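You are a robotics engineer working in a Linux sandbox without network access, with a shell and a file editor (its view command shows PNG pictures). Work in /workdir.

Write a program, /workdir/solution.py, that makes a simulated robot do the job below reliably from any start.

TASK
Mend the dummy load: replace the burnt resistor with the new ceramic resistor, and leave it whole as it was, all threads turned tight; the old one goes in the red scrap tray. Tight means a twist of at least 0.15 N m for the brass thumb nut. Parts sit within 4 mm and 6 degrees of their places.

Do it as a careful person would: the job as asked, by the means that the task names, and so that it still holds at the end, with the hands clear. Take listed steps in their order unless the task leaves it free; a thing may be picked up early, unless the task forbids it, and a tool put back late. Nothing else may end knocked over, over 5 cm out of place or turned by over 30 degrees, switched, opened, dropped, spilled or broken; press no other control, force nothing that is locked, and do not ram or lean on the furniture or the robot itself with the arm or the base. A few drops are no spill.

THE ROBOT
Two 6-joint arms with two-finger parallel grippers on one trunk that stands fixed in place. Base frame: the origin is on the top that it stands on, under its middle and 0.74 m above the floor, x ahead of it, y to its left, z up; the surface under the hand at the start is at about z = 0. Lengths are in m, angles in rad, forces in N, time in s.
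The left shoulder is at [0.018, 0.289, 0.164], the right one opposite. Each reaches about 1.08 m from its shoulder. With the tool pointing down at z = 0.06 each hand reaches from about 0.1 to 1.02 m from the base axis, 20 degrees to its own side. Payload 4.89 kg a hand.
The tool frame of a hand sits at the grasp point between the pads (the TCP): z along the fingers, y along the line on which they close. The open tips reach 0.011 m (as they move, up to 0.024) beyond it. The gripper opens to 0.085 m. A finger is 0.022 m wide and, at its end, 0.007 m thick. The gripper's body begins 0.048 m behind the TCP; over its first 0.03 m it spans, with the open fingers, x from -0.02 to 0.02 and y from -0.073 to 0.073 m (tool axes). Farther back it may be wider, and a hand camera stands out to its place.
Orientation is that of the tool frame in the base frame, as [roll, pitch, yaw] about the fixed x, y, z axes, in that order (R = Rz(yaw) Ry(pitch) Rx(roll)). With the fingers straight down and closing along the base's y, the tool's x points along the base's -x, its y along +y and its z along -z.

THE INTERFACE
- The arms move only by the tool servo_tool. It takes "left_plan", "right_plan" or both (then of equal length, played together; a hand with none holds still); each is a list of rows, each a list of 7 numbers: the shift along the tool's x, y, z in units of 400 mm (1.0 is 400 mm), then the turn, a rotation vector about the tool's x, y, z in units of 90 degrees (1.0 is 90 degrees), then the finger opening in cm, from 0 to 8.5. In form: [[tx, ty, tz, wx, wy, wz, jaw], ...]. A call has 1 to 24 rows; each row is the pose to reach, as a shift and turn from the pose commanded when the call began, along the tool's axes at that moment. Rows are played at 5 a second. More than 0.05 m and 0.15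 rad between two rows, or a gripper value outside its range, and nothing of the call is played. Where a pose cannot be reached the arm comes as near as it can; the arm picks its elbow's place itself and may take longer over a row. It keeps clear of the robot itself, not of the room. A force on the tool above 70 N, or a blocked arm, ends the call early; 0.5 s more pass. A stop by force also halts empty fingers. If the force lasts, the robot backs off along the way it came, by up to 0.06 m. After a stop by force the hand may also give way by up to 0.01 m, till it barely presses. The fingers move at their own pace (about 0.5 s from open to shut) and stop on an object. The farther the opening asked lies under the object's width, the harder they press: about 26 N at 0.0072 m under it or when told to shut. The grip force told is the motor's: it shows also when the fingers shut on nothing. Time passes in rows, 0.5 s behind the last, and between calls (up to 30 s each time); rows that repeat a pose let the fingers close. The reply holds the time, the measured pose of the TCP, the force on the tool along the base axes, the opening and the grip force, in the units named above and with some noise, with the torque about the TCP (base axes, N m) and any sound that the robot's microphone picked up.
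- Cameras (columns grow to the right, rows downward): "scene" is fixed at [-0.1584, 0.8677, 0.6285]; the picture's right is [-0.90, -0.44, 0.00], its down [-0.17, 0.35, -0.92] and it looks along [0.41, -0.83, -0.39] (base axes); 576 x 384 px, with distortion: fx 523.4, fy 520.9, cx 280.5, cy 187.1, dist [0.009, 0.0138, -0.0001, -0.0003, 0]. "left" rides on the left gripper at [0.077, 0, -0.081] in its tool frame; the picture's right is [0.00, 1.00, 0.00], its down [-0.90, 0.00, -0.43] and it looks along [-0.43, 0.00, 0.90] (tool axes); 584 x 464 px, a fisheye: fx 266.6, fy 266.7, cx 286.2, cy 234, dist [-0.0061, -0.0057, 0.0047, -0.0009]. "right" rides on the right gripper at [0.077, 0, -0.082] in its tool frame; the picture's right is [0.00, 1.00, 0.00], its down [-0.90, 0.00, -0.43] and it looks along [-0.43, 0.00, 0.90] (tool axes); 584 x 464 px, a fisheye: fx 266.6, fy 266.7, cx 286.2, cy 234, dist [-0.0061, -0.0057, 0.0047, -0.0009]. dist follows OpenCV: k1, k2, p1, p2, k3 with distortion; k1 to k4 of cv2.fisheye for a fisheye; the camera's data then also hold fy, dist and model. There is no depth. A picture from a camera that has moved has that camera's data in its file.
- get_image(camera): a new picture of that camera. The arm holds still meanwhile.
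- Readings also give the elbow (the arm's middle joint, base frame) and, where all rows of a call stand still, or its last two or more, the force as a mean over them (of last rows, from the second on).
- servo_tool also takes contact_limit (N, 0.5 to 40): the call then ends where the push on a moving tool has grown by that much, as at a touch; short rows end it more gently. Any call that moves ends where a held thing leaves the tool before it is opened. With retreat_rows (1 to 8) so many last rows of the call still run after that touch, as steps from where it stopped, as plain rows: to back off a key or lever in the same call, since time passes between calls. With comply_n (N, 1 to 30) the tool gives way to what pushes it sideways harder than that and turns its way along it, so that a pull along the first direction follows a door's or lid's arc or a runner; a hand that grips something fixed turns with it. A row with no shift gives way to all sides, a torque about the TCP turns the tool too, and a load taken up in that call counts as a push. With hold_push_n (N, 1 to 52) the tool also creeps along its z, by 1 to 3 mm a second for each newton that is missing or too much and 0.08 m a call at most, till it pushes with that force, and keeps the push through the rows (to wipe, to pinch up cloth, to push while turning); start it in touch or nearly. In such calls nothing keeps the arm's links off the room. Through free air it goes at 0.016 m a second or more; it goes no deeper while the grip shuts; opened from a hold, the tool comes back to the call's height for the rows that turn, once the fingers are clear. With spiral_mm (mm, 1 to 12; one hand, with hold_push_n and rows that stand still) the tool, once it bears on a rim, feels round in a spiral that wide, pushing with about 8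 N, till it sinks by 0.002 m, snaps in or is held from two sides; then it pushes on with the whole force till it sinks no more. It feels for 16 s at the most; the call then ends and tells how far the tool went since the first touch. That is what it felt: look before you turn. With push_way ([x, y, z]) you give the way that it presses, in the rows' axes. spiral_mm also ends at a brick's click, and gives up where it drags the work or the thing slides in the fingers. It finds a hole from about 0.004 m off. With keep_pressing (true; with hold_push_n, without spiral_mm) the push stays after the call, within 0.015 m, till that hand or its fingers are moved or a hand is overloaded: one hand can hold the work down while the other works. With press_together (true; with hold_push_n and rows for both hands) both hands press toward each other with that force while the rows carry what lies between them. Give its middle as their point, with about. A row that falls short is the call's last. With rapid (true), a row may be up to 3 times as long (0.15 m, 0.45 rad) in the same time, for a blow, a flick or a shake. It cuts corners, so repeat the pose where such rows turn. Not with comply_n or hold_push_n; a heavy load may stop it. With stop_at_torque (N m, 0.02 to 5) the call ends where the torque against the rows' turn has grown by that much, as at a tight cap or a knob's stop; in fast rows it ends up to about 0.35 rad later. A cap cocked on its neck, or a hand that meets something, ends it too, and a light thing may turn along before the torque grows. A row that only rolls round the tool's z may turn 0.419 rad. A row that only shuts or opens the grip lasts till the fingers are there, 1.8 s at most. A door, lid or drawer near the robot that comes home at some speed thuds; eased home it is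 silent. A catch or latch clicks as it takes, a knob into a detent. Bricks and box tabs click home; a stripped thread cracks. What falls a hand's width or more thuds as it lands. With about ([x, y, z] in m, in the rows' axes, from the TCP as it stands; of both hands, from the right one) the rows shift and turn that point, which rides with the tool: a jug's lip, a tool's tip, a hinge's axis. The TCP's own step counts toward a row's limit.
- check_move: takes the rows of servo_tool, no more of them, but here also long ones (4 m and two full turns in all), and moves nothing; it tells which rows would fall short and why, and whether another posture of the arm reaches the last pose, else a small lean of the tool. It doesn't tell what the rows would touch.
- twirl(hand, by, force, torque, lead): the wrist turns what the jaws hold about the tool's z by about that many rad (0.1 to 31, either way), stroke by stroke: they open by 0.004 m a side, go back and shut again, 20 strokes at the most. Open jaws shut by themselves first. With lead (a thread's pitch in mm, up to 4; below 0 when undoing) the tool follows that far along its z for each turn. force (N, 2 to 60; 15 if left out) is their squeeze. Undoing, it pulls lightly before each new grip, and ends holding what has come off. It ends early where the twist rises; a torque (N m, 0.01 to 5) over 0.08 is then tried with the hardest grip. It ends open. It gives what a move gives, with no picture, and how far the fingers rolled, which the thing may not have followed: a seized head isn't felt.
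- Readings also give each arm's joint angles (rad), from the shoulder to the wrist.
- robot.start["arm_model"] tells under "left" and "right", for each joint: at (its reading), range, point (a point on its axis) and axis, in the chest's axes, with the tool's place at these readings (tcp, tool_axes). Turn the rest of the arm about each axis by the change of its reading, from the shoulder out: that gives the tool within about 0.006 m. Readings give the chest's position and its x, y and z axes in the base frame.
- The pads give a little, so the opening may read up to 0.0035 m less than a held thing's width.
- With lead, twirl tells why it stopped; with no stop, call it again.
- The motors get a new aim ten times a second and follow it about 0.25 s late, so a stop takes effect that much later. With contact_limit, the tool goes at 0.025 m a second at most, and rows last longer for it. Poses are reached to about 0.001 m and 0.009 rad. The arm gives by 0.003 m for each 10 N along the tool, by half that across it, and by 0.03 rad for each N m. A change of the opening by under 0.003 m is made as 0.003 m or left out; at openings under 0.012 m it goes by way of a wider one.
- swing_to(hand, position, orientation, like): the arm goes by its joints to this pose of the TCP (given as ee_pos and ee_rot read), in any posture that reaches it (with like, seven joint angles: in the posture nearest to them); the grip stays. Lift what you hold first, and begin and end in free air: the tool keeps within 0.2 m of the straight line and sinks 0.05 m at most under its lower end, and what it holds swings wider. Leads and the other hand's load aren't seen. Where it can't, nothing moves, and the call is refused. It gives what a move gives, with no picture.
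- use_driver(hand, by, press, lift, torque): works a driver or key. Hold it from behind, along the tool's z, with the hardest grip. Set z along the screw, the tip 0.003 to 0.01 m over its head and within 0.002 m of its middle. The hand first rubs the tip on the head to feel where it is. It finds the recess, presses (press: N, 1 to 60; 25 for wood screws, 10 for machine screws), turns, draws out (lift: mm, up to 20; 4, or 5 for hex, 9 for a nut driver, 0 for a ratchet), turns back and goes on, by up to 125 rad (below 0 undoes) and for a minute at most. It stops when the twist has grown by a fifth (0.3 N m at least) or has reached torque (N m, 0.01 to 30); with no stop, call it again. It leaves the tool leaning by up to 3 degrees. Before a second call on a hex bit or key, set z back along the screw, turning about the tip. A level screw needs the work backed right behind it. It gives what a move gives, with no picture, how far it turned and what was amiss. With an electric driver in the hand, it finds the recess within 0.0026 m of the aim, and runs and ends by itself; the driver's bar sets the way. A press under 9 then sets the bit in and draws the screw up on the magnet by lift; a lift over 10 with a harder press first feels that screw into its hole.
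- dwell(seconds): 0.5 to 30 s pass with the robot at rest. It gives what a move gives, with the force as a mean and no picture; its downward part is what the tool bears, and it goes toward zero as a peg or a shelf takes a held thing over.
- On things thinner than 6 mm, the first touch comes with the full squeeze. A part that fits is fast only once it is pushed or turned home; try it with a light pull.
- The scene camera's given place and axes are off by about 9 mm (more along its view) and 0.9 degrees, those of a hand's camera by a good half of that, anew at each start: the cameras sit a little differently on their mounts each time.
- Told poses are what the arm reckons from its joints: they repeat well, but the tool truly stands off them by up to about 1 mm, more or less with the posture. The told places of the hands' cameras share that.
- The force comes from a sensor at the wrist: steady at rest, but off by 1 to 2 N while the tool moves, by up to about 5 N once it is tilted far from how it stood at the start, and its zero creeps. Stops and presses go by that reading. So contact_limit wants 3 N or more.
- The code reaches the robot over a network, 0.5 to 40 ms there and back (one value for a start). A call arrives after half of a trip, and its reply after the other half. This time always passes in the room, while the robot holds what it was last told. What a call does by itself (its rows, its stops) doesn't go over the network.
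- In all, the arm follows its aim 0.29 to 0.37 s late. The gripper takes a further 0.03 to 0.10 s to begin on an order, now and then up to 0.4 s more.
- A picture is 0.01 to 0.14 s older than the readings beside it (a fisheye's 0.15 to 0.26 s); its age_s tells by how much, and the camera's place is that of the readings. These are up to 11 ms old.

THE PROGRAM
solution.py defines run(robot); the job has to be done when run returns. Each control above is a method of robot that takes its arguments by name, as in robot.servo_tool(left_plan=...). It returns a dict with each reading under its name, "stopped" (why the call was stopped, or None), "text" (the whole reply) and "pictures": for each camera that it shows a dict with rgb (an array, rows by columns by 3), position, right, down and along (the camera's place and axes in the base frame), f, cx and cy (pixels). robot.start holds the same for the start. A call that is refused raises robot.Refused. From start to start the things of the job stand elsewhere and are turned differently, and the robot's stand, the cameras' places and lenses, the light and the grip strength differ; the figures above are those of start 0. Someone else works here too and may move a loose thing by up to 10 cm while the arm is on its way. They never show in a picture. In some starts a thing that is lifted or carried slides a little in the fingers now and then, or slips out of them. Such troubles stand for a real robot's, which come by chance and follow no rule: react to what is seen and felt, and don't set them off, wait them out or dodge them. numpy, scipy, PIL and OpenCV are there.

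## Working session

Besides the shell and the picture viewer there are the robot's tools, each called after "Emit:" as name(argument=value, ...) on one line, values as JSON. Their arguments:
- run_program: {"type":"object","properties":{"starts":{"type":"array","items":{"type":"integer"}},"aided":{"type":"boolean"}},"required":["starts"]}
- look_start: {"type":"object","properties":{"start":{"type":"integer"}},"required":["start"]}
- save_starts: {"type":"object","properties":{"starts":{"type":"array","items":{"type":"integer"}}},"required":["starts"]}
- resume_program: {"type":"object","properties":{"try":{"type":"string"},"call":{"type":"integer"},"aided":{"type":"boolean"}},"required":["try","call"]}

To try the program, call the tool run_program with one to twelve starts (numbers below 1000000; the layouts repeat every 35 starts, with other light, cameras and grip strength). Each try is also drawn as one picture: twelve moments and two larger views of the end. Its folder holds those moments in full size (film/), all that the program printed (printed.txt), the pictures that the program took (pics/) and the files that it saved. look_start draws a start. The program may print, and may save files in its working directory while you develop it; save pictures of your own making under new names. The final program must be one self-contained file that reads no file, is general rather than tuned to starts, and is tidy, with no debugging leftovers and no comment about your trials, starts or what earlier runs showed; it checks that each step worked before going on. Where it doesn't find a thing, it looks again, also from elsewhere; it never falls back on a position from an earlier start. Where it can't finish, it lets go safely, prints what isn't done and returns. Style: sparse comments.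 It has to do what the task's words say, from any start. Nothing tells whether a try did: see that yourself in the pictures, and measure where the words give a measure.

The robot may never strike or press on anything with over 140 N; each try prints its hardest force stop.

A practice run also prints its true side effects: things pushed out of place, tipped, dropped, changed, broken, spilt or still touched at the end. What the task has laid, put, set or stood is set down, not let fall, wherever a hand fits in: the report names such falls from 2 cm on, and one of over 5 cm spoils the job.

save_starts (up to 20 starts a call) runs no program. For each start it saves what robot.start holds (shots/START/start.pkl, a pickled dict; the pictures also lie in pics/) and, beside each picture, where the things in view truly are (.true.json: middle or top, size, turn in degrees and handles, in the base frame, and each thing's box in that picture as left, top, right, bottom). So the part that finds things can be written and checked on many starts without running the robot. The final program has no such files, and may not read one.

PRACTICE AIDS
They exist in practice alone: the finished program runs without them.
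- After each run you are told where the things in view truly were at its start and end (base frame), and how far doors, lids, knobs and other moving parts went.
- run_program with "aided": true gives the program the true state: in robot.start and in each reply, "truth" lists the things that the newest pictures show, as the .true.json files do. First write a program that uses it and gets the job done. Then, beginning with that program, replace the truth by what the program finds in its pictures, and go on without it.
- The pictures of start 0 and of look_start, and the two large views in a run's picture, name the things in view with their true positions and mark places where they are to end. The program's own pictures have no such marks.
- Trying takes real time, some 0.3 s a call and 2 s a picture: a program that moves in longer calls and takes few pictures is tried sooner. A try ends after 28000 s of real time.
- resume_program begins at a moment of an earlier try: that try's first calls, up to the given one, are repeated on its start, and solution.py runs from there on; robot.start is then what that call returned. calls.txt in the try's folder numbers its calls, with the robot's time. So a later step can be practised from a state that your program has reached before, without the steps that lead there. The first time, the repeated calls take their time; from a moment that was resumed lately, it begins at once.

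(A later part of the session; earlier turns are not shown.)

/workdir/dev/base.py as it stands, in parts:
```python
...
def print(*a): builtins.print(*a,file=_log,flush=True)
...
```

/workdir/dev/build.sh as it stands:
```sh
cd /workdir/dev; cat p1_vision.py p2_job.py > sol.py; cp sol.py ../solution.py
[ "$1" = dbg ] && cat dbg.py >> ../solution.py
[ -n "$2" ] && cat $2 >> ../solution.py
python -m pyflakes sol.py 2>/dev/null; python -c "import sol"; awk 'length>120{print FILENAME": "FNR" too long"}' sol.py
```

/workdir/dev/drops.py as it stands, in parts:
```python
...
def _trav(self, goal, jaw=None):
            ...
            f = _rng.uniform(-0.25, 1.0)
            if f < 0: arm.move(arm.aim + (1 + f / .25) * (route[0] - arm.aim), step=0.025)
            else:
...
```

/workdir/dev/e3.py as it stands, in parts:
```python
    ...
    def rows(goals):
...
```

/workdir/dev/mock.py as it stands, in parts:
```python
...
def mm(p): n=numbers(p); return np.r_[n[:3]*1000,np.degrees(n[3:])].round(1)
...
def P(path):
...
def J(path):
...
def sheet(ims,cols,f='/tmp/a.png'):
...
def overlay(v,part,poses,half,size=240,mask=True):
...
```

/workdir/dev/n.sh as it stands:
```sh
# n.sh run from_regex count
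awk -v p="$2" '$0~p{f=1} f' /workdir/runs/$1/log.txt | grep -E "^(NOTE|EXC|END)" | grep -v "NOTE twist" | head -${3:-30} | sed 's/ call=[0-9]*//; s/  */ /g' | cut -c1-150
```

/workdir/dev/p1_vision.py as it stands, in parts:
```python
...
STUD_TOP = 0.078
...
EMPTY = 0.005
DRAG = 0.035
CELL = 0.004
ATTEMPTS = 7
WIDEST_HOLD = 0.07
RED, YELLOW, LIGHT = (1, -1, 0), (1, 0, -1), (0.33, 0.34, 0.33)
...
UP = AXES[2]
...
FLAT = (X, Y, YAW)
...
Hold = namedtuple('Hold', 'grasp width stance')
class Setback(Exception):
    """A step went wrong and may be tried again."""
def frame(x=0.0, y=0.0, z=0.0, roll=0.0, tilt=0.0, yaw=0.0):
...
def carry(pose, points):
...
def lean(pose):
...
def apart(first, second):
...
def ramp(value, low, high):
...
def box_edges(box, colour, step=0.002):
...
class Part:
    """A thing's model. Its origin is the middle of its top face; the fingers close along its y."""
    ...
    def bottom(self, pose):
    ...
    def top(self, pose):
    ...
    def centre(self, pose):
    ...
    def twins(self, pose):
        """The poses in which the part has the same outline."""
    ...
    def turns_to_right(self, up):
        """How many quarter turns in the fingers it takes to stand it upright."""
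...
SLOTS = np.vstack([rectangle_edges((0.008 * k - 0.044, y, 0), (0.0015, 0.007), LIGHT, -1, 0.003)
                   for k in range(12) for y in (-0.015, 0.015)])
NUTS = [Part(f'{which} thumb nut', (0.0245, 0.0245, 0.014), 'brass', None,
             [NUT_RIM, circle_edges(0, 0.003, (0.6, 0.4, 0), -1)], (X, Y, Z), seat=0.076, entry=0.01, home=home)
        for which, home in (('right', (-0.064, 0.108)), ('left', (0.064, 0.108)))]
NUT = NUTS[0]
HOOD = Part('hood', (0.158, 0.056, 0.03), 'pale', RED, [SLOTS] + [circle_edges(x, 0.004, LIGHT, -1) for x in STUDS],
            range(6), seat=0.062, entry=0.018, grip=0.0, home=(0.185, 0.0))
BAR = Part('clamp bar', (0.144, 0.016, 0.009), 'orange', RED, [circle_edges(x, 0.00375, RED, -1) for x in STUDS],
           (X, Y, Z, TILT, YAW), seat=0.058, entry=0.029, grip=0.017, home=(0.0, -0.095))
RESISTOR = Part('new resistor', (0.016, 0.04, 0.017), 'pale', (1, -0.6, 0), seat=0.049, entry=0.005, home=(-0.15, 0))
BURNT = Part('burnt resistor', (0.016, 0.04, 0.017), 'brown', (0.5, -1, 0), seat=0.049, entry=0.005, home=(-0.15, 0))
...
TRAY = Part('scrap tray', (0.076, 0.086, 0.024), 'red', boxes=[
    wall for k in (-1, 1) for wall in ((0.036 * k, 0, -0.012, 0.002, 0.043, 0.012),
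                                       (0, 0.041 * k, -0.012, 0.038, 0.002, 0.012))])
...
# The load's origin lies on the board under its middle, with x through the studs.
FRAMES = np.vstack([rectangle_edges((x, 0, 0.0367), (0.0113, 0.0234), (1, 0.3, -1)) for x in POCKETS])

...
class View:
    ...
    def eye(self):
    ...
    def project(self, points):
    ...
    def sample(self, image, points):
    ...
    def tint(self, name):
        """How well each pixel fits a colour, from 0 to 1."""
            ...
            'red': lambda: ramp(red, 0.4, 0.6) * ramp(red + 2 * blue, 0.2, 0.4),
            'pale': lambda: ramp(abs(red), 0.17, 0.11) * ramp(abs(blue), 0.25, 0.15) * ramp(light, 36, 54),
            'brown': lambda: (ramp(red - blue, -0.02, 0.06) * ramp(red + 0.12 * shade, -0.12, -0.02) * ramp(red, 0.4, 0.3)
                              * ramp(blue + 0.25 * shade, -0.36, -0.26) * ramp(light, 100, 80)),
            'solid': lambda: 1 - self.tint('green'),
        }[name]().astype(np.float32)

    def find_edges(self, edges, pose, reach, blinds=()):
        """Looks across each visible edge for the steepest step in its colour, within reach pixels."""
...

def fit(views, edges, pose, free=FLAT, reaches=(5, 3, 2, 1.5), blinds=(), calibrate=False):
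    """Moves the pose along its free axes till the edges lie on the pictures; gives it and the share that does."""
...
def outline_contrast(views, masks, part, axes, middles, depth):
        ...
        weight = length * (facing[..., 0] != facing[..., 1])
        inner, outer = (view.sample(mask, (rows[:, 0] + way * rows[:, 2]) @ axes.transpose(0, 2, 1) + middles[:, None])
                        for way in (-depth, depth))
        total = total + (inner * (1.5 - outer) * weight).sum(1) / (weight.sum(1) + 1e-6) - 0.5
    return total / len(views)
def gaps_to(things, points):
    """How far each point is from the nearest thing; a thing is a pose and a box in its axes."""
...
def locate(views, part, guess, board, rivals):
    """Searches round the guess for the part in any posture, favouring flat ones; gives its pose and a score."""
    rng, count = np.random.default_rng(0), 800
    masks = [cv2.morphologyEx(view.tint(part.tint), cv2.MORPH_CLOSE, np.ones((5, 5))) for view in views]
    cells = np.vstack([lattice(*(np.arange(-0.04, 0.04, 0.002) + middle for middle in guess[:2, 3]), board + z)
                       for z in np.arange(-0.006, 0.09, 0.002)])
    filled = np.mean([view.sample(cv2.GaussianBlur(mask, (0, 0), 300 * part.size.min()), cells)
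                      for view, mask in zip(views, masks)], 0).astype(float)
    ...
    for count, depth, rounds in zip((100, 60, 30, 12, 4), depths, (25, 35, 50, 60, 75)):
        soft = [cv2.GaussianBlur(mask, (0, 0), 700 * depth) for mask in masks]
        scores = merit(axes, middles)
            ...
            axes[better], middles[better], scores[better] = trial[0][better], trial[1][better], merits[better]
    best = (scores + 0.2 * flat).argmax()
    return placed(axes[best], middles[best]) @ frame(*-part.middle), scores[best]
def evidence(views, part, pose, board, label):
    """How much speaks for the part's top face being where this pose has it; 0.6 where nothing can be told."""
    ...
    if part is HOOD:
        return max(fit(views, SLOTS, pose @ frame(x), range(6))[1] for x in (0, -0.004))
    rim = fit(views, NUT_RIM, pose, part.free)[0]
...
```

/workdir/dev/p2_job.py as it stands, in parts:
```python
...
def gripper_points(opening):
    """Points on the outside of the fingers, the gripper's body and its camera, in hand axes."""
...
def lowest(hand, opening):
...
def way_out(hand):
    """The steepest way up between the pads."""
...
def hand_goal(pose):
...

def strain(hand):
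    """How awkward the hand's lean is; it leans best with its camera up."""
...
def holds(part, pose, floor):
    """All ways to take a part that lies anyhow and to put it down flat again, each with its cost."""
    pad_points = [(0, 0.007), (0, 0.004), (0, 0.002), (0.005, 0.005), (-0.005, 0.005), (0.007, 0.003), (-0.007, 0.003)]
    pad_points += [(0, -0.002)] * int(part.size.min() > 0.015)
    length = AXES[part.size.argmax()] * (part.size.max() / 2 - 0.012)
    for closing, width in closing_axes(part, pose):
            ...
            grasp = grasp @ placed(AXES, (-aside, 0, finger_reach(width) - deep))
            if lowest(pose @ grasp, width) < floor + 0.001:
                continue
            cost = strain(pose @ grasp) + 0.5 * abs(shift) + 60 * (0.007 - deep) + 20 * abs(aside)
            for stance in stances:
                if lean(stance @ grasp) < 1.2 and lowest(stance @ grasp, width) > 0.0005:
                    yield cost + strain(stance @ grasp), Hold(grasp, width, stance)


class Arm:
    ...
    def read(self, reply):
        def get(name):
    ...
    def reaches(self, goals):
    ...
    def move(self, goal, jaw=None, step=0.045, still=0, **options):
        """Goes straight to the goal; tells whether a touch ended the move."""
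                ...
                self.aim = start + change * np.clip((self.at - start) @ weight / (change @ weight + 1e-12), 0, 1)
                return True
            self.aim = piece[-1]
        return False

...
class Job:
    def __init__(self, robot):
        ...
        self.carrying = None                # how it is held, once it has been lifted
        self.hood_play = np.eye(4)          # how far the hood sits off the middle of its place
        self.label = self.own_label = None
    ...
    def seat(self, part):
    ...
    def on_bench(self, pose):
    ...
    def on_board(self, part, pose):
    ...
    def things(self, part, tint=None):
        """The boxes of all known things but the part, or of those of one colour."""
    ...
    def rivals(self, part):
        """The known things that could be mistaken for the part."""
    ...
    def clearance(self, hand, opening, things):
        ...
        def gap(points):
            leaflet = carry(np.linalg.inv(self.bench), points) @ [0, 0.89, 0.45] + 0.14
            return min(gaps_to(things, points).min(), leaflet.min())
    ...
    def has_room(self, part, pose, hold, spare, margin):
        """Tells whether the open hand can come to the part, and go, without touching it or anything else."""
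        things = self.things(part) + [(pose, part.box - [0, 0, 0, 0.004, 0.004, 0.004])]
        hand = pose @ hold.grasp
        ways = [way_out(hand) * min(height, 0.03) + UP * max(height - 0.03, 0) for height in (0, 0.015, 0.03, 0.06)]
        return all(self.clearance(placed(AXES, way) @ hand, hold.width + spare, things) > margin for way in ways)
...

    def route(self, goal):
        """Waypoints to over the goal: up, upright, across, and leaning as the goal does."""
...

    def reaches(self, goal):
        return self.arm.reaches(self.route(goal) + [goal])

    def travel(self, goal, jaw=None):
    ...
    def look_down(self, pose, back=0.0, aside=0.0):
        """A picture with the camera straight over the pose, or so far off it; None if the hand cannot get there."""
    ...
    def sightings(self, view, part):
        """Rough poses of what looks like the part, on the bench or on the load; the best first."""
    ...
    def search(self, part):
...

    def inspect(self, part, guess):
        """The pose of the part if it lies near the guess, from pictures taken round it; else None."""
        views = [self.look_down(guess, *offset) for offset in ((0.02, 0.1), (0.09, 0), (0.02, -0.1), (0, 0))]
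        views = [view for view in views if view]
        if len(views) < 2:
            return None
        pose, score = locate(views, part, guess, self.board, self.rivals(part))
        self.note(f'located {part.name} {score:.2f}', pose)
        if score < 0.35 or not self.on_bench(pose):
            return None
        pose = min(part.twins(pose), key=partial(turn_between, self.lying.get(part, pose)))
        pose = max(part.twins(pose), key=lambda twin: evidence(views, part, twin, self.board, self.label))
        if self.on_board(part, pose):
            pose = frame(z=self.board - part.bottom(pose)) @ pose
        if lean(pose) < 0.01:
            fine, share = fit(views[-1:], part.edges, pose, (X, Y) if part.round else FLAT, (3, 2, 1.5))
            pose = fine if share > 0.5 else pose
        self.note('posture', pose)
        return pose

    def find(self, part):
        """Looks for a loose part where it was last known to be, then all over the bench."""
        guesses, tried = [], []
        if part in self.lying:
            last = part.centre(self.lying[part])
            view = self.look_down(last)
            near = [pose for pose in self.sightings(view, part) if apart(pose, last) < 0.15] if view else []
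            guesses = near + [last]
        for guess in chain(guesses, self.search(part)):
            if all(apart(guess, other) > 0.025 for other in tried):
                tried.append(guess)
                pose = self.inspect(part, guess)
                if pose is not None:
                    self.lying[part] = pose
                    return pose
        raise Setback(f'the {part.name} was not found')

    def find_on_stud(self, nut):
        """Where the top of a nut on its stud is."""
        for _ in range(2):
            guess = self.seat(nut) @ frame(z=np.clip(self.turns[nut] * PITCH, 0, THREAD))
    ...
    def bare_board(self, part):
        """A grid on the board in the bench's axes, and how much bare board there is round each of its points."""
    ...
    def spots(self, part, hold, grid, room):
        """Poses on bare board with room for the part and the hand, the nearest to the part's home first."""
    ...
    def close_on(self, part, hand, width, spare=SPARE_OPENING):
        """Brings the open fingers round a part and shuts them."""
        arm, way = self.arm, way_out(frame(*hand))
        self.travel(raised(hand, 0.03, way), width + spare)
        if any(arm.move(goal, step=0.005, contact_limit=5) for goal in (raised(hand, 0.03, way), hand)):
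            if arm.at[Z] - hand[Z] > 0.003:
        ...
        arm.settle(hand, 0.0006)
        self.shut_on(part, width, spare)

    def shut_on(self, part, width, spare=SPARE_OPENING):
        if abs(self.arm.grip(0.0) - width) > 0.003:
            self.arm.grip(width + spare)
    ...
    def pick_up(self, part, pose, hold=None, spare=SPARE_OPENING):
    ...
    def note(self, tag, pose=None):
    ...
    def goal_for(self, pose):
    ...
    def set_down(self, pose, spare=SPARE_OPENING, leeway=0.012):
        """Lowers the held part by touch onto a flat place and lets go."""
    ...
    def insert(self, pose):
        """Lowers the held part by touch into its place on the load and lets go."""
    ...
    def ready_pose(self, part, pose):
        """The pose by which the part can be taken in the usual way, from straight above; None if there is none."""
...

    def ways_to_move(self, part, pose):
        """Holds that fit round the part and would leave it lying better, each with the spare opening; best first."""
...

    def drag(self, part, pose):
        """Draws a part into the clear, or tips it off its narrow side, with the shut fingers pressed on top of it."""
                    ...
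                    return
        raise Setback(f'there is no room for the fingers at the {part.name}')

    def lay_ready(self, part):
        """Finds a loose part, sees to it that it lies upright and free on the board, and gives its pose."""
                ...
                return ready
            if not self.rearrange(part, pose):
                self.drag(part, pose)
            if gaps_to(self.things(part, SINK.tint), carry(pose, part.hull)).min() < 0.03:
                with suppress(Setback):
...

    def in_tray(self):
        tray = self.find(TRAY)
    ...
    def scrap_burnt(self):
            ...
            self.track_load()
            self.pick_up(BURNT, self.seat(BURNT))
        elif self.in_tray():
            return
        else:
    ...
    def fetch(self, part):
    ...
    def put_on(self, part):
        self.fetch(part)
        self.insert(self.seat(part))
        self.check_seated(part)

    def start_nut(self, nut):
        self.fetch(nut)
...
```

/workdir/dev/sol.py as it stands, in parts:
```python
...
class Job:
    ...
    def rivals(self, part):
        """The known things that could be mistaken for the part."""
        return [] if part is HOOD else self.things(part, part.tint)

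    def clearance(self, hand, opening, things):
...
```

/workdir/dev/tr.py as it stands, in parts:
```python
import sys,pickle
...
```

```bash
cd /workdir/dev; python - <<'E'
s=open('p1_vision.py').read()
def rep(a,b):
    global s
    assert s.count(a)==1,(s.count(a),a)
    s=s.replace(a,b)
rep('''            'brown': lambda: (ramp(red - blue, -0.02, 0.06) * ramp(red + 0.12 * shade, -0.12, -0.02) * ramp(red, 0.4, 0.3)
                              * ramp(blue + 0.25 * shade, -0.36, -0.26) * ramp(light, 100, 80)),
''','''            'brown': lambda: (ramp(red - blue, -0.02, 0.06) * ramp(red + 0.12 * shade, -0.12, -0.02)
                              * ramp(red, 0.4, 0.3) * ramp(blue + 0.25 * shade, -0.36, -0.26) * ramp(light, 100, 80)),
''')
rep('''    def find_edges(self''','''    def cover(self, things):
        """Marks the pixels that the things take up."""
        mask = np.zeros(self.rgb.shape[:2], np.uint8)
        for pose, box in things:
            pixels = self.project(carry(pose, box_edges(box, RED, 0.004)[:, 0])).round().astype(np.int32)
            cv2.fillConvexPoly(mask, cv2.convexHull(pixels), 1)
        return cv2.dilate(mask, np.ones((3, 3)))

    def find_edges(self''')
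rep('''        inner, outer = (view.sample(mask, (rows[:, 0] + way * rows[:, 2]) @ axes.transpose(0, 2, 1) + middles[:, None])
                        for way in (-depth, depth))
''','''        inner, outer = (view.sample(side, (rows[:, 0] + way * rows[:, 2]) @ axes.transpose(0, 2, 1) + middles[:, None])
                        for side, way in zip(mask, (-depth, depth)))
''')
rep('''    masks = [cv2.morphologyEx(view.tint(part.tint), cv2.MORPH_CLOSE, np.ones((5, 5))) for view in views]
''','''    masks = [cv2.morphologyEx(view.tint(part.tint), cv2.MORPH_CLOSE, np.ones((5, 5)))
             * (1 - np.multiply.outer(np.float32([0.5, 1]), view.cover(rivals))) for view in views]
''')
rep("view.sample(cv2.GaussianBlur(mask, (0, 0), 300 * part.size.min()), cells)","view.sample(cv2.GaussianBlur(mask[0], (0, 0), 300 * part.size.min()), cells)")
rep("soft = [cv2.GaussianBlur(mask, (0, 0), 700 * depth) for mask in masks]","soft = [[cv2.GaussianBlur(side, (0, 0), 700 * depth) for side in mask] for mask in masks]")
rep("best = (scores + 0.2 * flat).argmax()","best = (scores + 0.15 * flat).argmax()")
rep("return max(fit(views, SLOTS, pose @ frame(x), range(6))[1] for x in (0, -0.004))","return float(any(fit(views, SLOTS, pose @ frame(x), range(6))[1] > 0.6 for x in (0, -0.004)))")
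rep('''FRAMES = np.vstack(''','''BOARD_BOX = np.array([0, 0.01, -0.025, 0.3, 0.14, 0.025])
FRAMES = np.vstack(''')
rep("DRAG = 0.035\n","DRAG = 0.035\nLOW_CARRY = 0.035\n")
open('p1_vision.py','w').write(s)

s=open('p2_job.py').read()
rep('''    pad_points = [(0, 0.007), (0, 0.004), (0, 0.002), (0.005, 0.005), (-0.005, 0.005), (0.007, 0.003), (-0.007, 0.003)]
    pad_points += [(0, -0.002)] * int(part.size.min() > 0.015)
''','''    pad_points = list(product((0, 0.004, -0.004, 0.007, -0.007), (0.007, 0.004, 0.002)))
''')
rep('''            if lowest(pose @ grasp, width) < floor + 0.001:
                continue
            cost = strain(pose @ grasp) + 0.5 * abs(shift) + 60 * (0.007 - deep) + 20 * abs(aside)
            for stance in stances:
                if lean(stance @ grasp) < 1.2 and lowest(stance @ grasp, width) > 0.0005:
                    yield cost + strain(stance @ grasp), Hold(grasp, width, stance)
''','''            if not can_lean(pose @ grasp) or lowest(pose @ grasp, width) < floor + 0.001:
                continue
            cost = strain(pose @ grasp) + 0.5 * abs(shift) + 60 * (0.007 - deep) + 20 * abs(aside)
            for stance in stances:
                hang = max(0.001 - lowest(stance @ grasp, width), 0)
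                if can_lean(stance @ grasp) and hang < 0.008:
                    yield cost + strain(stance @ grasp) + 100 * hang, Hold(grasp, width, stance)
''')
rep('''def strain(hand):''','''def can_lean(hand):
    return lean(hand) < 1.2 and hand[Z, X] < 0.55


def strain(hand):''')
rep('''        self.hood_play = np.eye(4) ''','''        self.failed_grasps = []
        self.hood_play = np.eye(4) ''')
rep("@ [0, 0.89, 0.45] + 0.14","@ [0, 0.81, 0.59] + 0.135")
rep('''        hand = pose @ hold.grasp
        ways =''','''        things += [(self.bench, BOARD_BOX)] * int(part.bottom(pose) < self.board - 0.004)
        hand = pose @ hold.grasp
        for change in (between(hand, other) for other in self.failed_grasps):
            if np.linalg.norm(change[:3, 3]) < 0.008 and abs(change[Y, Y]) > 0.9 and change[Z, Z] > 0.98:
                return False
        ways =''')
a=s.index("    def route(self, goal):"); b=s.index("    def reaches(self, goal):\n        return self.arm")
s=s[:a]+'''    def passing_height(self, corners):
        """How high the hand must be to pass over everything between the corners; what it holds is kept low."""
        if not self.held:
            return max([self.board + STUD_TOP] + [part.top(pose) for part, pose in self.lying.items()]) + 0.047
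        points = np.vstack([gripper_points(round(self.arm.opening, 3))[::2], carry(self.inside, self.held.hull)])
        path = np.linspace(corners[:-1], corners[1:], 30).reshape(-1, 6)
        swept = np.vstack([carry(frame(*pose), points) - UP * pose[Z] for pose in path])
        heights = [self.board + LOW_CARRY - swept[:, Z].min()]
        for pose, box in self.things(self.held):
            middle, half = carry(pose, box[:3]), abs(pose[:3, :3]) @ box[3:] + [0.008, 0.008, 0.012]
            over = (abs(swept[:, :2] - middle[:2]) < half[:2]).all(1)
            heights.append(middle[Z] + half[Z] - swept[over, Z].min(initial=1))
        return max(heights)

    def route(self, goal):
        """Waypoints to over the goal: up, upright, across, and leaning as the goal does."""
        aim, upright, near = self.arm.aim, [1, 1, 1, 0, 0, 1], [0.01, 0.01, 0.003, 0.05, 0.05, 0.05]
        corners = np.array([aim, aim * upright, goal * upright, goal])
        corners[:, Z] = np.maximum(corners[:, Z], self.passing_height(corners))
        points = [aim]
        for corner in corners[:-1]:
            if all((abs(corner - other) > near).any() for other in (points[-1], corners[-1])):
                points.append(corner)
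        return points[1:] + [corners[-1]]

'''+s[b:]
rep('''        if score < 0.35 or not self.on_bench(pose):
''','''        if score < 0.35 or not self.on_bench(pose) or gaps_to([(self.bench, BOARD_BOX)], part.centre(pose)[:3, 3]) < 0:
''')
rep('''        arm, way = self.arm, way_out(frame(*hand))
''','''        arm, way = self.arm, way_out(frame(*hand))
        self.failed_grasps.append(frame(*hand))
''')
rep('''        self.shut_on(part, width, spare)

''','''        self.shut_on(part, width, spare)
        self.failed_grasps.clear()

''')
a=s.index("    def ways_to_move("); b=s.index("    def drag(")
s=s[:a]+'''    def ways_to_move(self, part, pose, gain=0):
        """Holds that fit round the part and save at least so many quarter turns, each with its spare opening."""
        turns, options, seen = part.turns_to_right(pose[Z, :3]), [], set()
        for cost, hold in holds(part, pose, min(self.board, part.bottom(pose))):
            left = part.turns_to_right(hold.stance[Z, :3])
            if left <= turns - gain:
                options += [(10 * left + cost + extra, hold, *room)
                            for extra, *room in ((0, 0.012, 0.004), (0.5, 0.008, 0.003), (1.5, 0.006, 0.001))]
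        for _, hold, spare, margin in sorted(options, key=lambda option: option[0]):
            kind = tuple(np.round(np.r_[hold.grasp[:3, :3], hold.stance[:3, :3]], 2).flat)
            if kind not in seen and self.has_room(part, pose, hold, spare, margin):
                seen.add(kind)
                if self.reaches(hand_goal(pose @ hold.grasp)):
                    yield hold, spare

    def leads_on(self, part, pose):
        """Tells whether a part that lay so could be taken up, or turned further towards upright."""
        if lean(pose) < 0.01:
            return self.ready_pose(part, pose) is not None
        return part is BAR or any(self.ways_to_move(part, pose, 1))

    def rearrange(self, part, pose):
        """Lays the part in the clear, nearer to upright if it can; tells whether it found a way."""
        board = None
        for hold, spare in islice(self.ways_to_move(part, pose), 8):
            board = board or self.bare_board(part)
            for spot in islice(self.spots(part, hold, *board), 8):
                if self.leads_on(part, spot):
                    self.note(f'rearrange spare {spare} width {hold.width}', pose @ hold.grasp)
                    self.note('  to', spot @ hold.grasp)
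                    self.pick_up(part, pose, hold, spare)
                    self.set_down(spot)
                    return True
        return False

'''+s[b:]
rep('''            if not self.rearrange(part, pose):
                self.drag(part, pose)
''','''            on_edge = part is BAR and abs(pose[Z, Y]) > 0.9 and self.on_board(part, pose)
            if not (on_edge and self.drag(part, pose) or self.rearrange(part, pose) or self.drag(part, pose)):
                self.failed_grasps.clear()
                raise Setback(f'there is no room for the fingers at the {part.name}')
''')
rep('''                    return
        raise Setback(f'there is no room for the fingers at the {part.name}')
''','''                    return True
        return False
''')
rep('''    def in_tray(self):''','''    def pass_beside(self, towards):
        """Carries a resistor to beside its pocket, so that it need not be lifted over the studs."""
        side = np.sign(between(self.load, towards)[Y, 3])
        self.travel(self.goal_for(self.seat(self.held) @ frame(y=0.08 * side)))

    def in_tray(self):''')
rep('''            self.pick_up(BURNT, self.seat(BURNT))
''','''            self.pick_up(BURNT, self.seat(BURNT))
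            self.pass_beside(self.lying[TRAY])
''')
rep('''        self.fetch(part)
        self.insert(self.seat(part))
''','''        self.fetch(part)
        if part is RESISTOR:
            self.pass_beside(self.lying[part])
        self.insert(self.seat(part))
''')
open('p2_job.py','w').write(s)
E
sh build.sh dbg drops.py; python - <<'E'
from mock import *
for run,pic,part in (('027_start3',57,RESISTOR),('027_start3',50,RESISTOR),('027_start9',22,NUTS[1]),('027_start21',21,BAR),('027_start33',23,NUT)):
    j=J(f'{run}/p{pic:03d}'); pose=j.lying[part]; print(run,mm(pose), part.turns_to_right(pose[Z,:3]))
    j.places[BURNT]=j.places[RESISTOR]=-.038
    board=j.bare_board(part)
    for step in range(3):
        t=time.time(); found=None
        for hold,spare in islice(j.ways_to_move(part,pose),8):
            for spot in islice(j.spots(part,hold,*board),8):
                if j.leads_on(part,spot): found=spot; break
            if found is not None: break
        if found is None: print('  none',time.time()-t); break
        print('  ',hold.width,spare,mm(pose@hold.grasp),'->',mm(spot@hold.grasp),'hang',round(lowest(hold.stance@hold.grasp,hold.width)*1000,1),part.turns_to_right(spot[Z,:3]),round(time.time()-t,1)); pose=spot
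        if lean(pose)<.01 or part is BAR: break
j=J('027_start25/p048'); j.places[BURNT]=j.places[RESISTOR]=-.038
vs=[P(f'027_start25/p{k:03d}') for k in (45,46,47,48)]
pose,s=locate(vs,RESISTOR,frame(.28,.06,.05),j.board,j.rivals(RESISTOR)); print(mm(RESISTOR.centre(pose)),s)
sheet([overlay(v,RESISTOR,[pose],0.04,mask=False) for v in vs],4)
for h,sp in islice(j.ways_to_move(RESISTOR,pose),3): print(h.width,sp,mm(pose@h.grasp))
E
```

```text
027_start3 [280.3 -80.6  17.7  89.4  90.    0. ] 1
   0.04 0.006 [280.3 -77.9  35.8  -0.  -30.   90.6] -> [ 297.3 -143.7   24.     0.    60.   -59.8] hang -6.5 0 0.1
027_start3 [366.8 -17.3  17.7 129.6  90.    0. ] 1
   0.04 0.012 [ 376.6   -5.3   33.2    0.     0.  -129.6] -> [305.9 -83.8  33.2   0.    0.   30.2] hang 1.0 1 0.9
   0.04 0.012 [ 317.   -77.3   35.8    0.   -30.  -149.8] -> [297.  -87.9  24.   -0.   60.  -59.8] hang -6.5 0 0.1
027_start9 [253.8 253.8   9.9 180.    0.   31. ] 2
   0.0245 0.006 [249.8 251.3  37.   -0.  -30.   31. ] -> [248.4 339.9  26.8   0.   60.    0. ] hang -4.3 1 10.0
   0.0245 0.012 [213.1 339.9  37.    0.  -30.    0. ] -> [241.2 339.9  32.1   0.   60.    0. ] hang 0.9 0 0.7
027_start21 [387.3 -43.6  17.7 -90.    0.   97. ] 2
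   0.009 0.006 [ 400.2 -112.    37.5   -0.    15.   -83. ] -> [433.5 -62.9  37.5   0.   15.   90. ] hang 2.2 2 1.0
027_start33 [425.3  62.5  16.2   0.    0.  -92.2] 0
   0.0245 0.012 [424.1  62.5  31.1   0.   15.  177.8] -> [177.1  14.9  39.6   0.   15.  -30. ] hang 3.3 0 0.3
[281.5  58.6  54.7   0.    0.   90.5] 0.21778926005702665
0.04 0.012 [281.5  58.6  73.2   0.    0.   90.5]
0.04 0.012 [281.5  58.6  73.2   0.    0.  -89.5]
0.04 0.012 [281.5  59.5  73.6   0.   15.   90.5]
```

View /tmp/a.png

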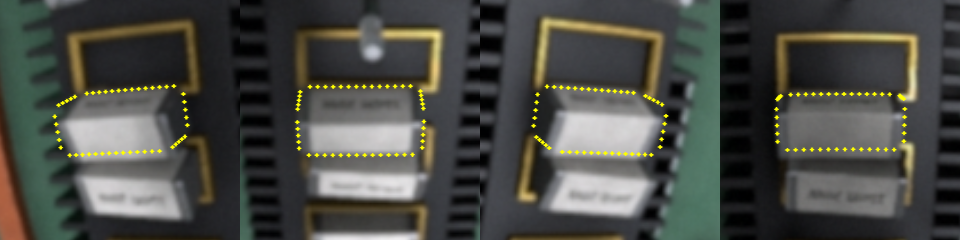

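```bash
cd /workdir/dev; python - <<'E'
from mock import *
j=J('027_start25/p048'); j.places[BURNT]=j.places[RESISTOR]=-.038
vs=[P(f'027_start25/p{k:03d}') for k in (45,46,47,48)]
pose=frame(.2815,.0586,.063,yaw=np.radians(90.5))
sheet([overlay(v,RESISTOR,[pose],0.04) for v in vs],4)
for v in vs: print([v.sample(v.smooth,np.array([[p]]))[0,0].round() for p in ((.28,.042,.042),(.28,.025,.042),(.28,.056,.06),(.28,.118,.059))])
E
```

```text
[array([33., 34., 37.], dtype=float32), array([32., 33., 36.], dtype=float32), array([143., 143., 143.], dtype=float32), array([178., 176., 177.], dtype=float32)]
[array([93., 95., 99.], dtype=float32), array([38., 40., 41.], dtype=float32), array([129., 129., 129.], dtype=float32), array([192., 191., 192.], dtype=float32)]
[array([57., 58., 62.], dtype=float32), array([57., 58., 62.], dtype=float32), array([177., 176., 177.], dtype=float32), array([190., 188., 189.], dtype=float32)]
[array([45., 46., 49.], dtype=float32), array([44., 45., 49.], dtype=float32), array([104., 104., 102.], dtype=float32), array([133., 133., 134.], dtype=float32)]
```

View /tmp/a.png

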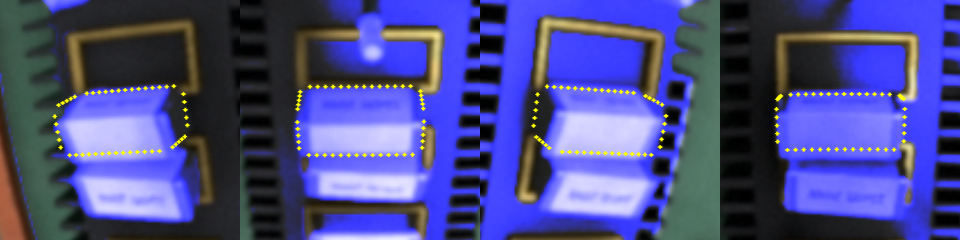

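```bash
cd /workdir/dev; python - <<'E'
s=open('p1_vision.py').read()
a="""            'pale': lambda: ramp(abs(red), 0.17, 0.11) * ramp(abs(blue), 0.25, 0.15) * ramp(light, 36, 54),
"""
assert a in s
s=s.replace(a,"""            'pale': lambda: (ramp(abs(red), 0.17, 0.11) * ramp(abs(blue), 0.25, 0.15)
                             * ramp(light - 25 * ramp(blue, 0.01, 0.04), 36, 54)),
""")
open('p1_vision.py','w').write(s)
E
sh build.sh dbg drops.py; python - <<'E'
from mock import *
j=J('027_start25/p048'); j.places[BURNT]=j.places[RESISTOR]=-.038
vs=[P(f'027_start25/p{k:03d}') for k in (45,46,47,48)]
pose,s=locate(vs,RESISTOR,frame(.28,.06,.05),j.board,j.rivals(RESISTOR)); print(mm(RESISTOR.centre(pose)),s)
E
sed -i 's/^    things = .*$/    things = [(L @ frame(x, 0, 0.049), RESISTOR.box) for x in POCKETS] if part is RESISTOR else []/' loc2.py; python loc2.py 'hood|new|bar|nut' | cut -c1-62 | awk '{printf "%-64s%s", $0, NR%2?"":"\n"}'
```

```text
[281.6  59.3  54.   90.1 -90.    0. ] 0.23713170956061153
3 clamp bar s=0.61 err [-0.9 -0.3  0.7] tilt 0/0 ev [ 1.  1. -  9 clamp bar s=0.70 err [-0.7 -0.1  0.7] tilt 0/180 ev [ 1.  1.  
15 clamp bar s=0.76 err [-0.   0.4 -1. ] tilt 0/0 ev [ 1.  1.   21 clamp bar s=0.77 err [-0.6  0.8 -0.4] tilt 0/0 ev [-1. -1.   
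27 clamp bar s=0.72 err [0.4 0.6 0. ] tilt 90/90 ev [0. 0. 0.   37 clamp bar s=0.64 err [-0.3 -1.  -0.3] tilt 0/180 ev [ 1.  1  
41 clamp bar s=0.70 err [-0.1  0.2  0.1] tilt 0/180 ev [-1. -1  46 clamp bar s=0.69 err [0.3 0.6 1.8] tilt 42/0 ev [-0.74 -0.7  
53 clamp bar s=0.63 err [-1.6 -3.   1.1] tilt 0/0 ev [ 1.  1.   59 clamp bar s=0.68 err [ 0.3  1.6 -0.5] tilt 25/156 ev [ 0.91  
2 hood s=0.25 err [-0.3 -1.5 -2.6] tilt 180/162 ev [0.  0.  0.  8 hood s=-0.01 err [-5.4  6.1 12.3] tilt 90/180 ev [0.6 0.6 0.  
14 hood s=0.06 err [-1.6 14.2 -1.1] tilt 180/180 ev [0.6 0.6 0  20 hood s=0.17 err [-0.8  1.  -1.4] tilt 180/180 ev [0.6 0.6 0  
26 hood s=0.73 err [ 0.6  0.9 -0.5] tilt 0/0 ev [0.6 0.6 1.  1  33 hood s=0.72 err [ 1.2 -0.1 -0.9] tilt 29/30 ev [0.6 0.6 1.   
36 hood s=0.08 err [-2.   2.3 -1.2] tilt 180/180 ev [0.  0.  0  40 hood s=0.02 err [-1.3 15.3 -2.3] tilt 180/180 ev [0.  0.  0  
45 hood s=0.03 err [  8.3 -11.8  14.5] tilt 90/161 ev [0.6 0.6  49 hood s=0.76 err [ 0.2  0.5 -0.3] tilt 27/26 ev [0.6 0.6 1.   
52 hood s=0.68 err [-0.3 -0.6 -1.4] tilt 0/0 ev [0.6 0.6 1.  1  58 hood s=0.66 err [ 0.7  0.3 -0.9] tilt 0/0 ev [1.  1.  0.6 0  
0 right thu s=0.64 err [ 0.4 -0.2  0.7] tilt 90/90 ev [0.99 0.  1 left thum s=0.68 err [-0.4 -0.3  0.6] tilt 90/90 ev [0.96 0.  
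6 right thu s=0.55 err [-1.2  0.   0.5] tilt 90/90 ev [0.19 0.  12 right thu s=0.63 err [ 0.1 -0.4 -0.3] tilt 90/90 ev [0.38 0  
13 left thum s=0.71 err [ 0.1  0.1 -0.1] tilt 0/0 ev [0.6 0.6   18 right thu s=0.75 err [0.3 0.3 0. ] tilt 0/0 ev [1.  1.  0.6  
19 left thum s=0.77 err [ 0.3  0.9 -0.6] tilt 0/0 ev [1.  1.    24 right thu s=0.74 err [ 1.1  0.2 -0.3] tilt 0/0 ev [1.  1.    
25 left thum s=0.72 err [ 0.2  0.2 -0.3] tilt 0/0 ev [1.  1.    31 right thu s=0.65 err [ 1.  -0.1 -0.6] tilt 0/0 ev [0.6 0.6   
32 left thum s=0.59 err [2.6 0.4 0.6] tilt 90/90 ev [0.5  0.5   34 right thu s=0.69 err [-0.3  0.1  0.5] tilt 0/0 ev [0.6 0.6   
35 left thum s=0.62 err [-0.2 -0.9  0.5] tilt 90/90 ev [0.99 0  38 right thu s=0.59 err [-0.6  0.4 -0.1] tilt 127/128 ev [0.71  
43 right thu s=0.68 err [-0.5  0.4  0.5] tilt 180/180 ev [0.6   44 left thum s=0.74 err [-0.2 -0.1  1.1] tilt 90/90 ev [0.98 0  
47 right thu s=0.65 err [ 0.1 -0.7  0.5] tilt 180/180 ev [0.6   48 left thum s=0.77 err [0.4 0.5 0.5] tilt 0/0 ev [1.  1.  0.6  
50 right thu s=0.51 err [-1.1 -1.1 -2. ] tilt 0/35 ev [1.  1.   51 left thum s=0.69 err [-0.3 -0.9  0.3] tilt 0/0 ev [1.  1.    
56 right thu s=0.78 err [0.9 0.3 0.1] tilt 0/0 ev [0.6 0.6 1.   57 left thum s=0.55 err [ 0.9  0.7 -0.1] tilt 90/90 ev [0.89 0  
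5 new resis s=0.57 err [-0.2 -0.3  0.8] tilt 0/0 ev [0.6  0.6   11 new resis s=0.63 err [-1.2  0.4  2.2] tilt 90/90 ev [0.6  0  
17 new resis s=0.70 err [-0.6  0.5  0.8] tilt 90/90 ev [0.6  0  23 new resis s=0.65 err [-0.3  0.5  1.8] tilt 90/90 ev [0.6  0  
29 new resis s=0.67 err [0.8 0.5 0.7] tilt 0/0 ev [0.57 0.86 0  30 new resis s=0.72 err [0.3 1.  0.9] tilt 0/0 ev [0.88 0.59 0  
55 new resis s=0.62 err [-0.3 -0.1  1.4] tilt 0/5 ev [0.6 0.6   
```

```bash
cd /workdir/dev; python tr.py 027_start25 ceramic 45 48; python - <<'E'
s=open('p1_vision.py').read()
a="""            'pale': lambda: (ramp(abs(red), 0.17, 0.11) * ramp(abs(blue), 0.25, 0.15)
                             * ramp(light - 25 * ramp(blue, 0.01, 0.04), 36, 54)),
"""
assert a in s
s=s.replace(a,"""            'pale': lambda: ramp(abs(red), 0.17, 0.11) * ramp(abs(blue), 0.25, 0.15) * ramp(light, 36, 54),
            'white': lambda: self.tint('pale') * np.maximum(ramp(blue, 0.04, 0.01), ramp(light, 65, 80)),
""")
s=s.replace("RESISTOR = Part('new resistor', (0.016, 0.04, 0.017), 'pale'","RESISTOR = Part('new resistor', (0.016, 0.04, 0.017), 'white'")
open('p1_vision.py','w').write(s)
s=open('p2_job.py').read()
a="""        return [] if part is HOOD else self.things(part, part.tint)
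"""
assert a in s
s=s.replace(a,"""        return [] if part is HOOD else self.things(part, HOOD.tint if part is RESISTOR else part.tint)
""")
open('p2_job.py','w').write(s)
E
sh build.sh dbg drops.py; python - <<'E'
from mock import *
j=J('027_start25/p048'); j.places[BURNT]=j.places[RESISTOR]=-.038
vs=[P(f'027_start25/p{k:03d}') for k in (45,46,47,48)]
import sol,inspect
src=inspect.getsource(locate).replace("    best = (scores","    print(scores.round(2),flat,[np.degrees(np.arccos(abs(a[2]).max())).round() for a in axes]); best = (scores")
exec(src,sol.__dict__)
pose,s=sol.locate(vs,RESISTOR,frame(.28,.06,.05),j.board,j.rivals(RESISTOR)); print(mm(RESISTOR.centre(pose)),s)
sheet([overlay(v,RESISTOR,[pose],0.04) for v in vs],4)
E
```

```text
45 [([0.28, 0.117, 0.051], -90.0, 0), ([0.279, 0.081, 0.053], -94.0, 19), ([0.282, 0.061, 0.052], -90.0, 69)]
48 [([0.28, 0.117, 0.051], -90.0, 0), ([0.279, 0.081, 0.053], -94.0, 19), ([0.282, 0.061, 0.052], -90.0, 69)]
[0.23 0.23 0.23 0.23 0.26 0.26 0.24 0.23] [ True  True  True  True False False False False] [np.float64(0.0), np.float64(0.0), np.float64(0.0), np.float64(0.0), np.float64(25.0), np.float64(24.0), np.float64(5.0), np.float64(4.0)]
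[281.5  58.8  53.7 180.    0.   89.7] 0.22602412705424985
```

View /tmp/a.png

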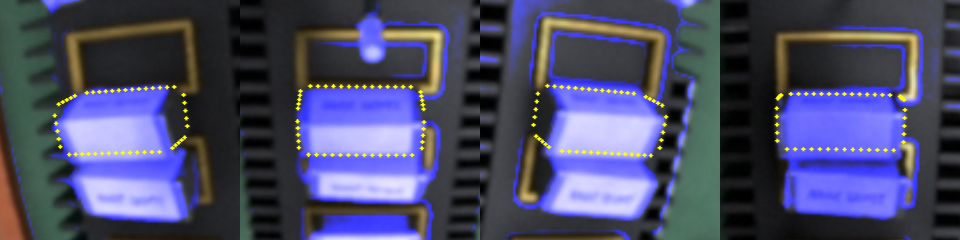

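```bash
cd /workdir/dev; python - <<'E'
s=open('p2_job.py').read()
def rep(a,b):
    global s
    assert s.count(a)==1,(s.count(a),a)
    s=s.replace(a,b)
a=s.index("    def inspect(self"); b=s.index("    def find_on_stud")
s=s[:a]+'''    def inspect(self, part, guess):
        """The part's likeliest pose near the guess, from pictures taken round it, and a score up to 1."""
        views = [self.look_down(guess, *offset) for offset in ((0.02, 0.1), (0.09, 0), (0.02, -0.1), (0, 0))]
        views = [view for view in views if view]
        if len(views) < 2:
            return guess, 0.0
        pose, score = locate(views, part, guess, self.board, self.rivals(part))
        self.note(f'located {part.name} {score:.2f}', pose)
        if not self.on_bench(pose) or gaps_to([(self.bench, BOARD_BOX)], part.centre(pose)[:3, 3]) < 0:
            return guess, 0.0
        pose = min(part.twins(pose), key=partial(turn_between, self.lying.get(part, pose)))
        pose = max(part.twins(pose), key=lambda twin: evidence(views, part, twin, self.board, self.label))
        if self.on_board(part, pose):
            pose = frame(z=self.board - part.bottom(pose)) @ pose
        if lean(pose) < 0.01:
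            fine, share = fit(views[-1:], part.edges, pose, (X, Y) if part.round else FLAT, (3, 2, 1.5))
            pose = fine if share > 0.5 else pose
        self.note('posture', pose)
        return pose, score

    def find(self, part):
        """Looks for a loose part where it was last known to be, then all over the bench."""
        guesses, tried, best, best_score = [], [], None, 0.2
        if part in self.lying:
            last = part.centre(self.lying[part])
            view = self.look_down(last)
            near = [pose for pose in self.sightings(view, part) if apart(pose, last) < 0.15] if view else []
            guesses = near + [last]
        for guess in chain(guesses, self.search(part)):
            if all(apart(guess, other) > 0.025 for other in tried):
                tried.append(guess)
                pose, score = self.inspect(part, guess)
                if score > best_score:
                    best, best_score = pose, score
                if score > 0.38:
                    break
        if best is None:
            raise Setback(f'the {part.name} was not found')
        self.lying[part] = best
        return best

'''+s[b:]
open('p2_job.py','w').write(s)
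s=open('drops.py').read()
rep("if f < 0: arm.move(arm.aim + (1 + f / .25) * (route[0] - arm.aim), step=0.025)","if f < 0: arm.move(arm.aim + (1 + f / .25) * (route[0] - arm.aim) * (len(route) > 1), step=0.025)")
open('drops.py','w').write(s)
E
sh build.sh dbg drops.py
```

```text
(no output)
```

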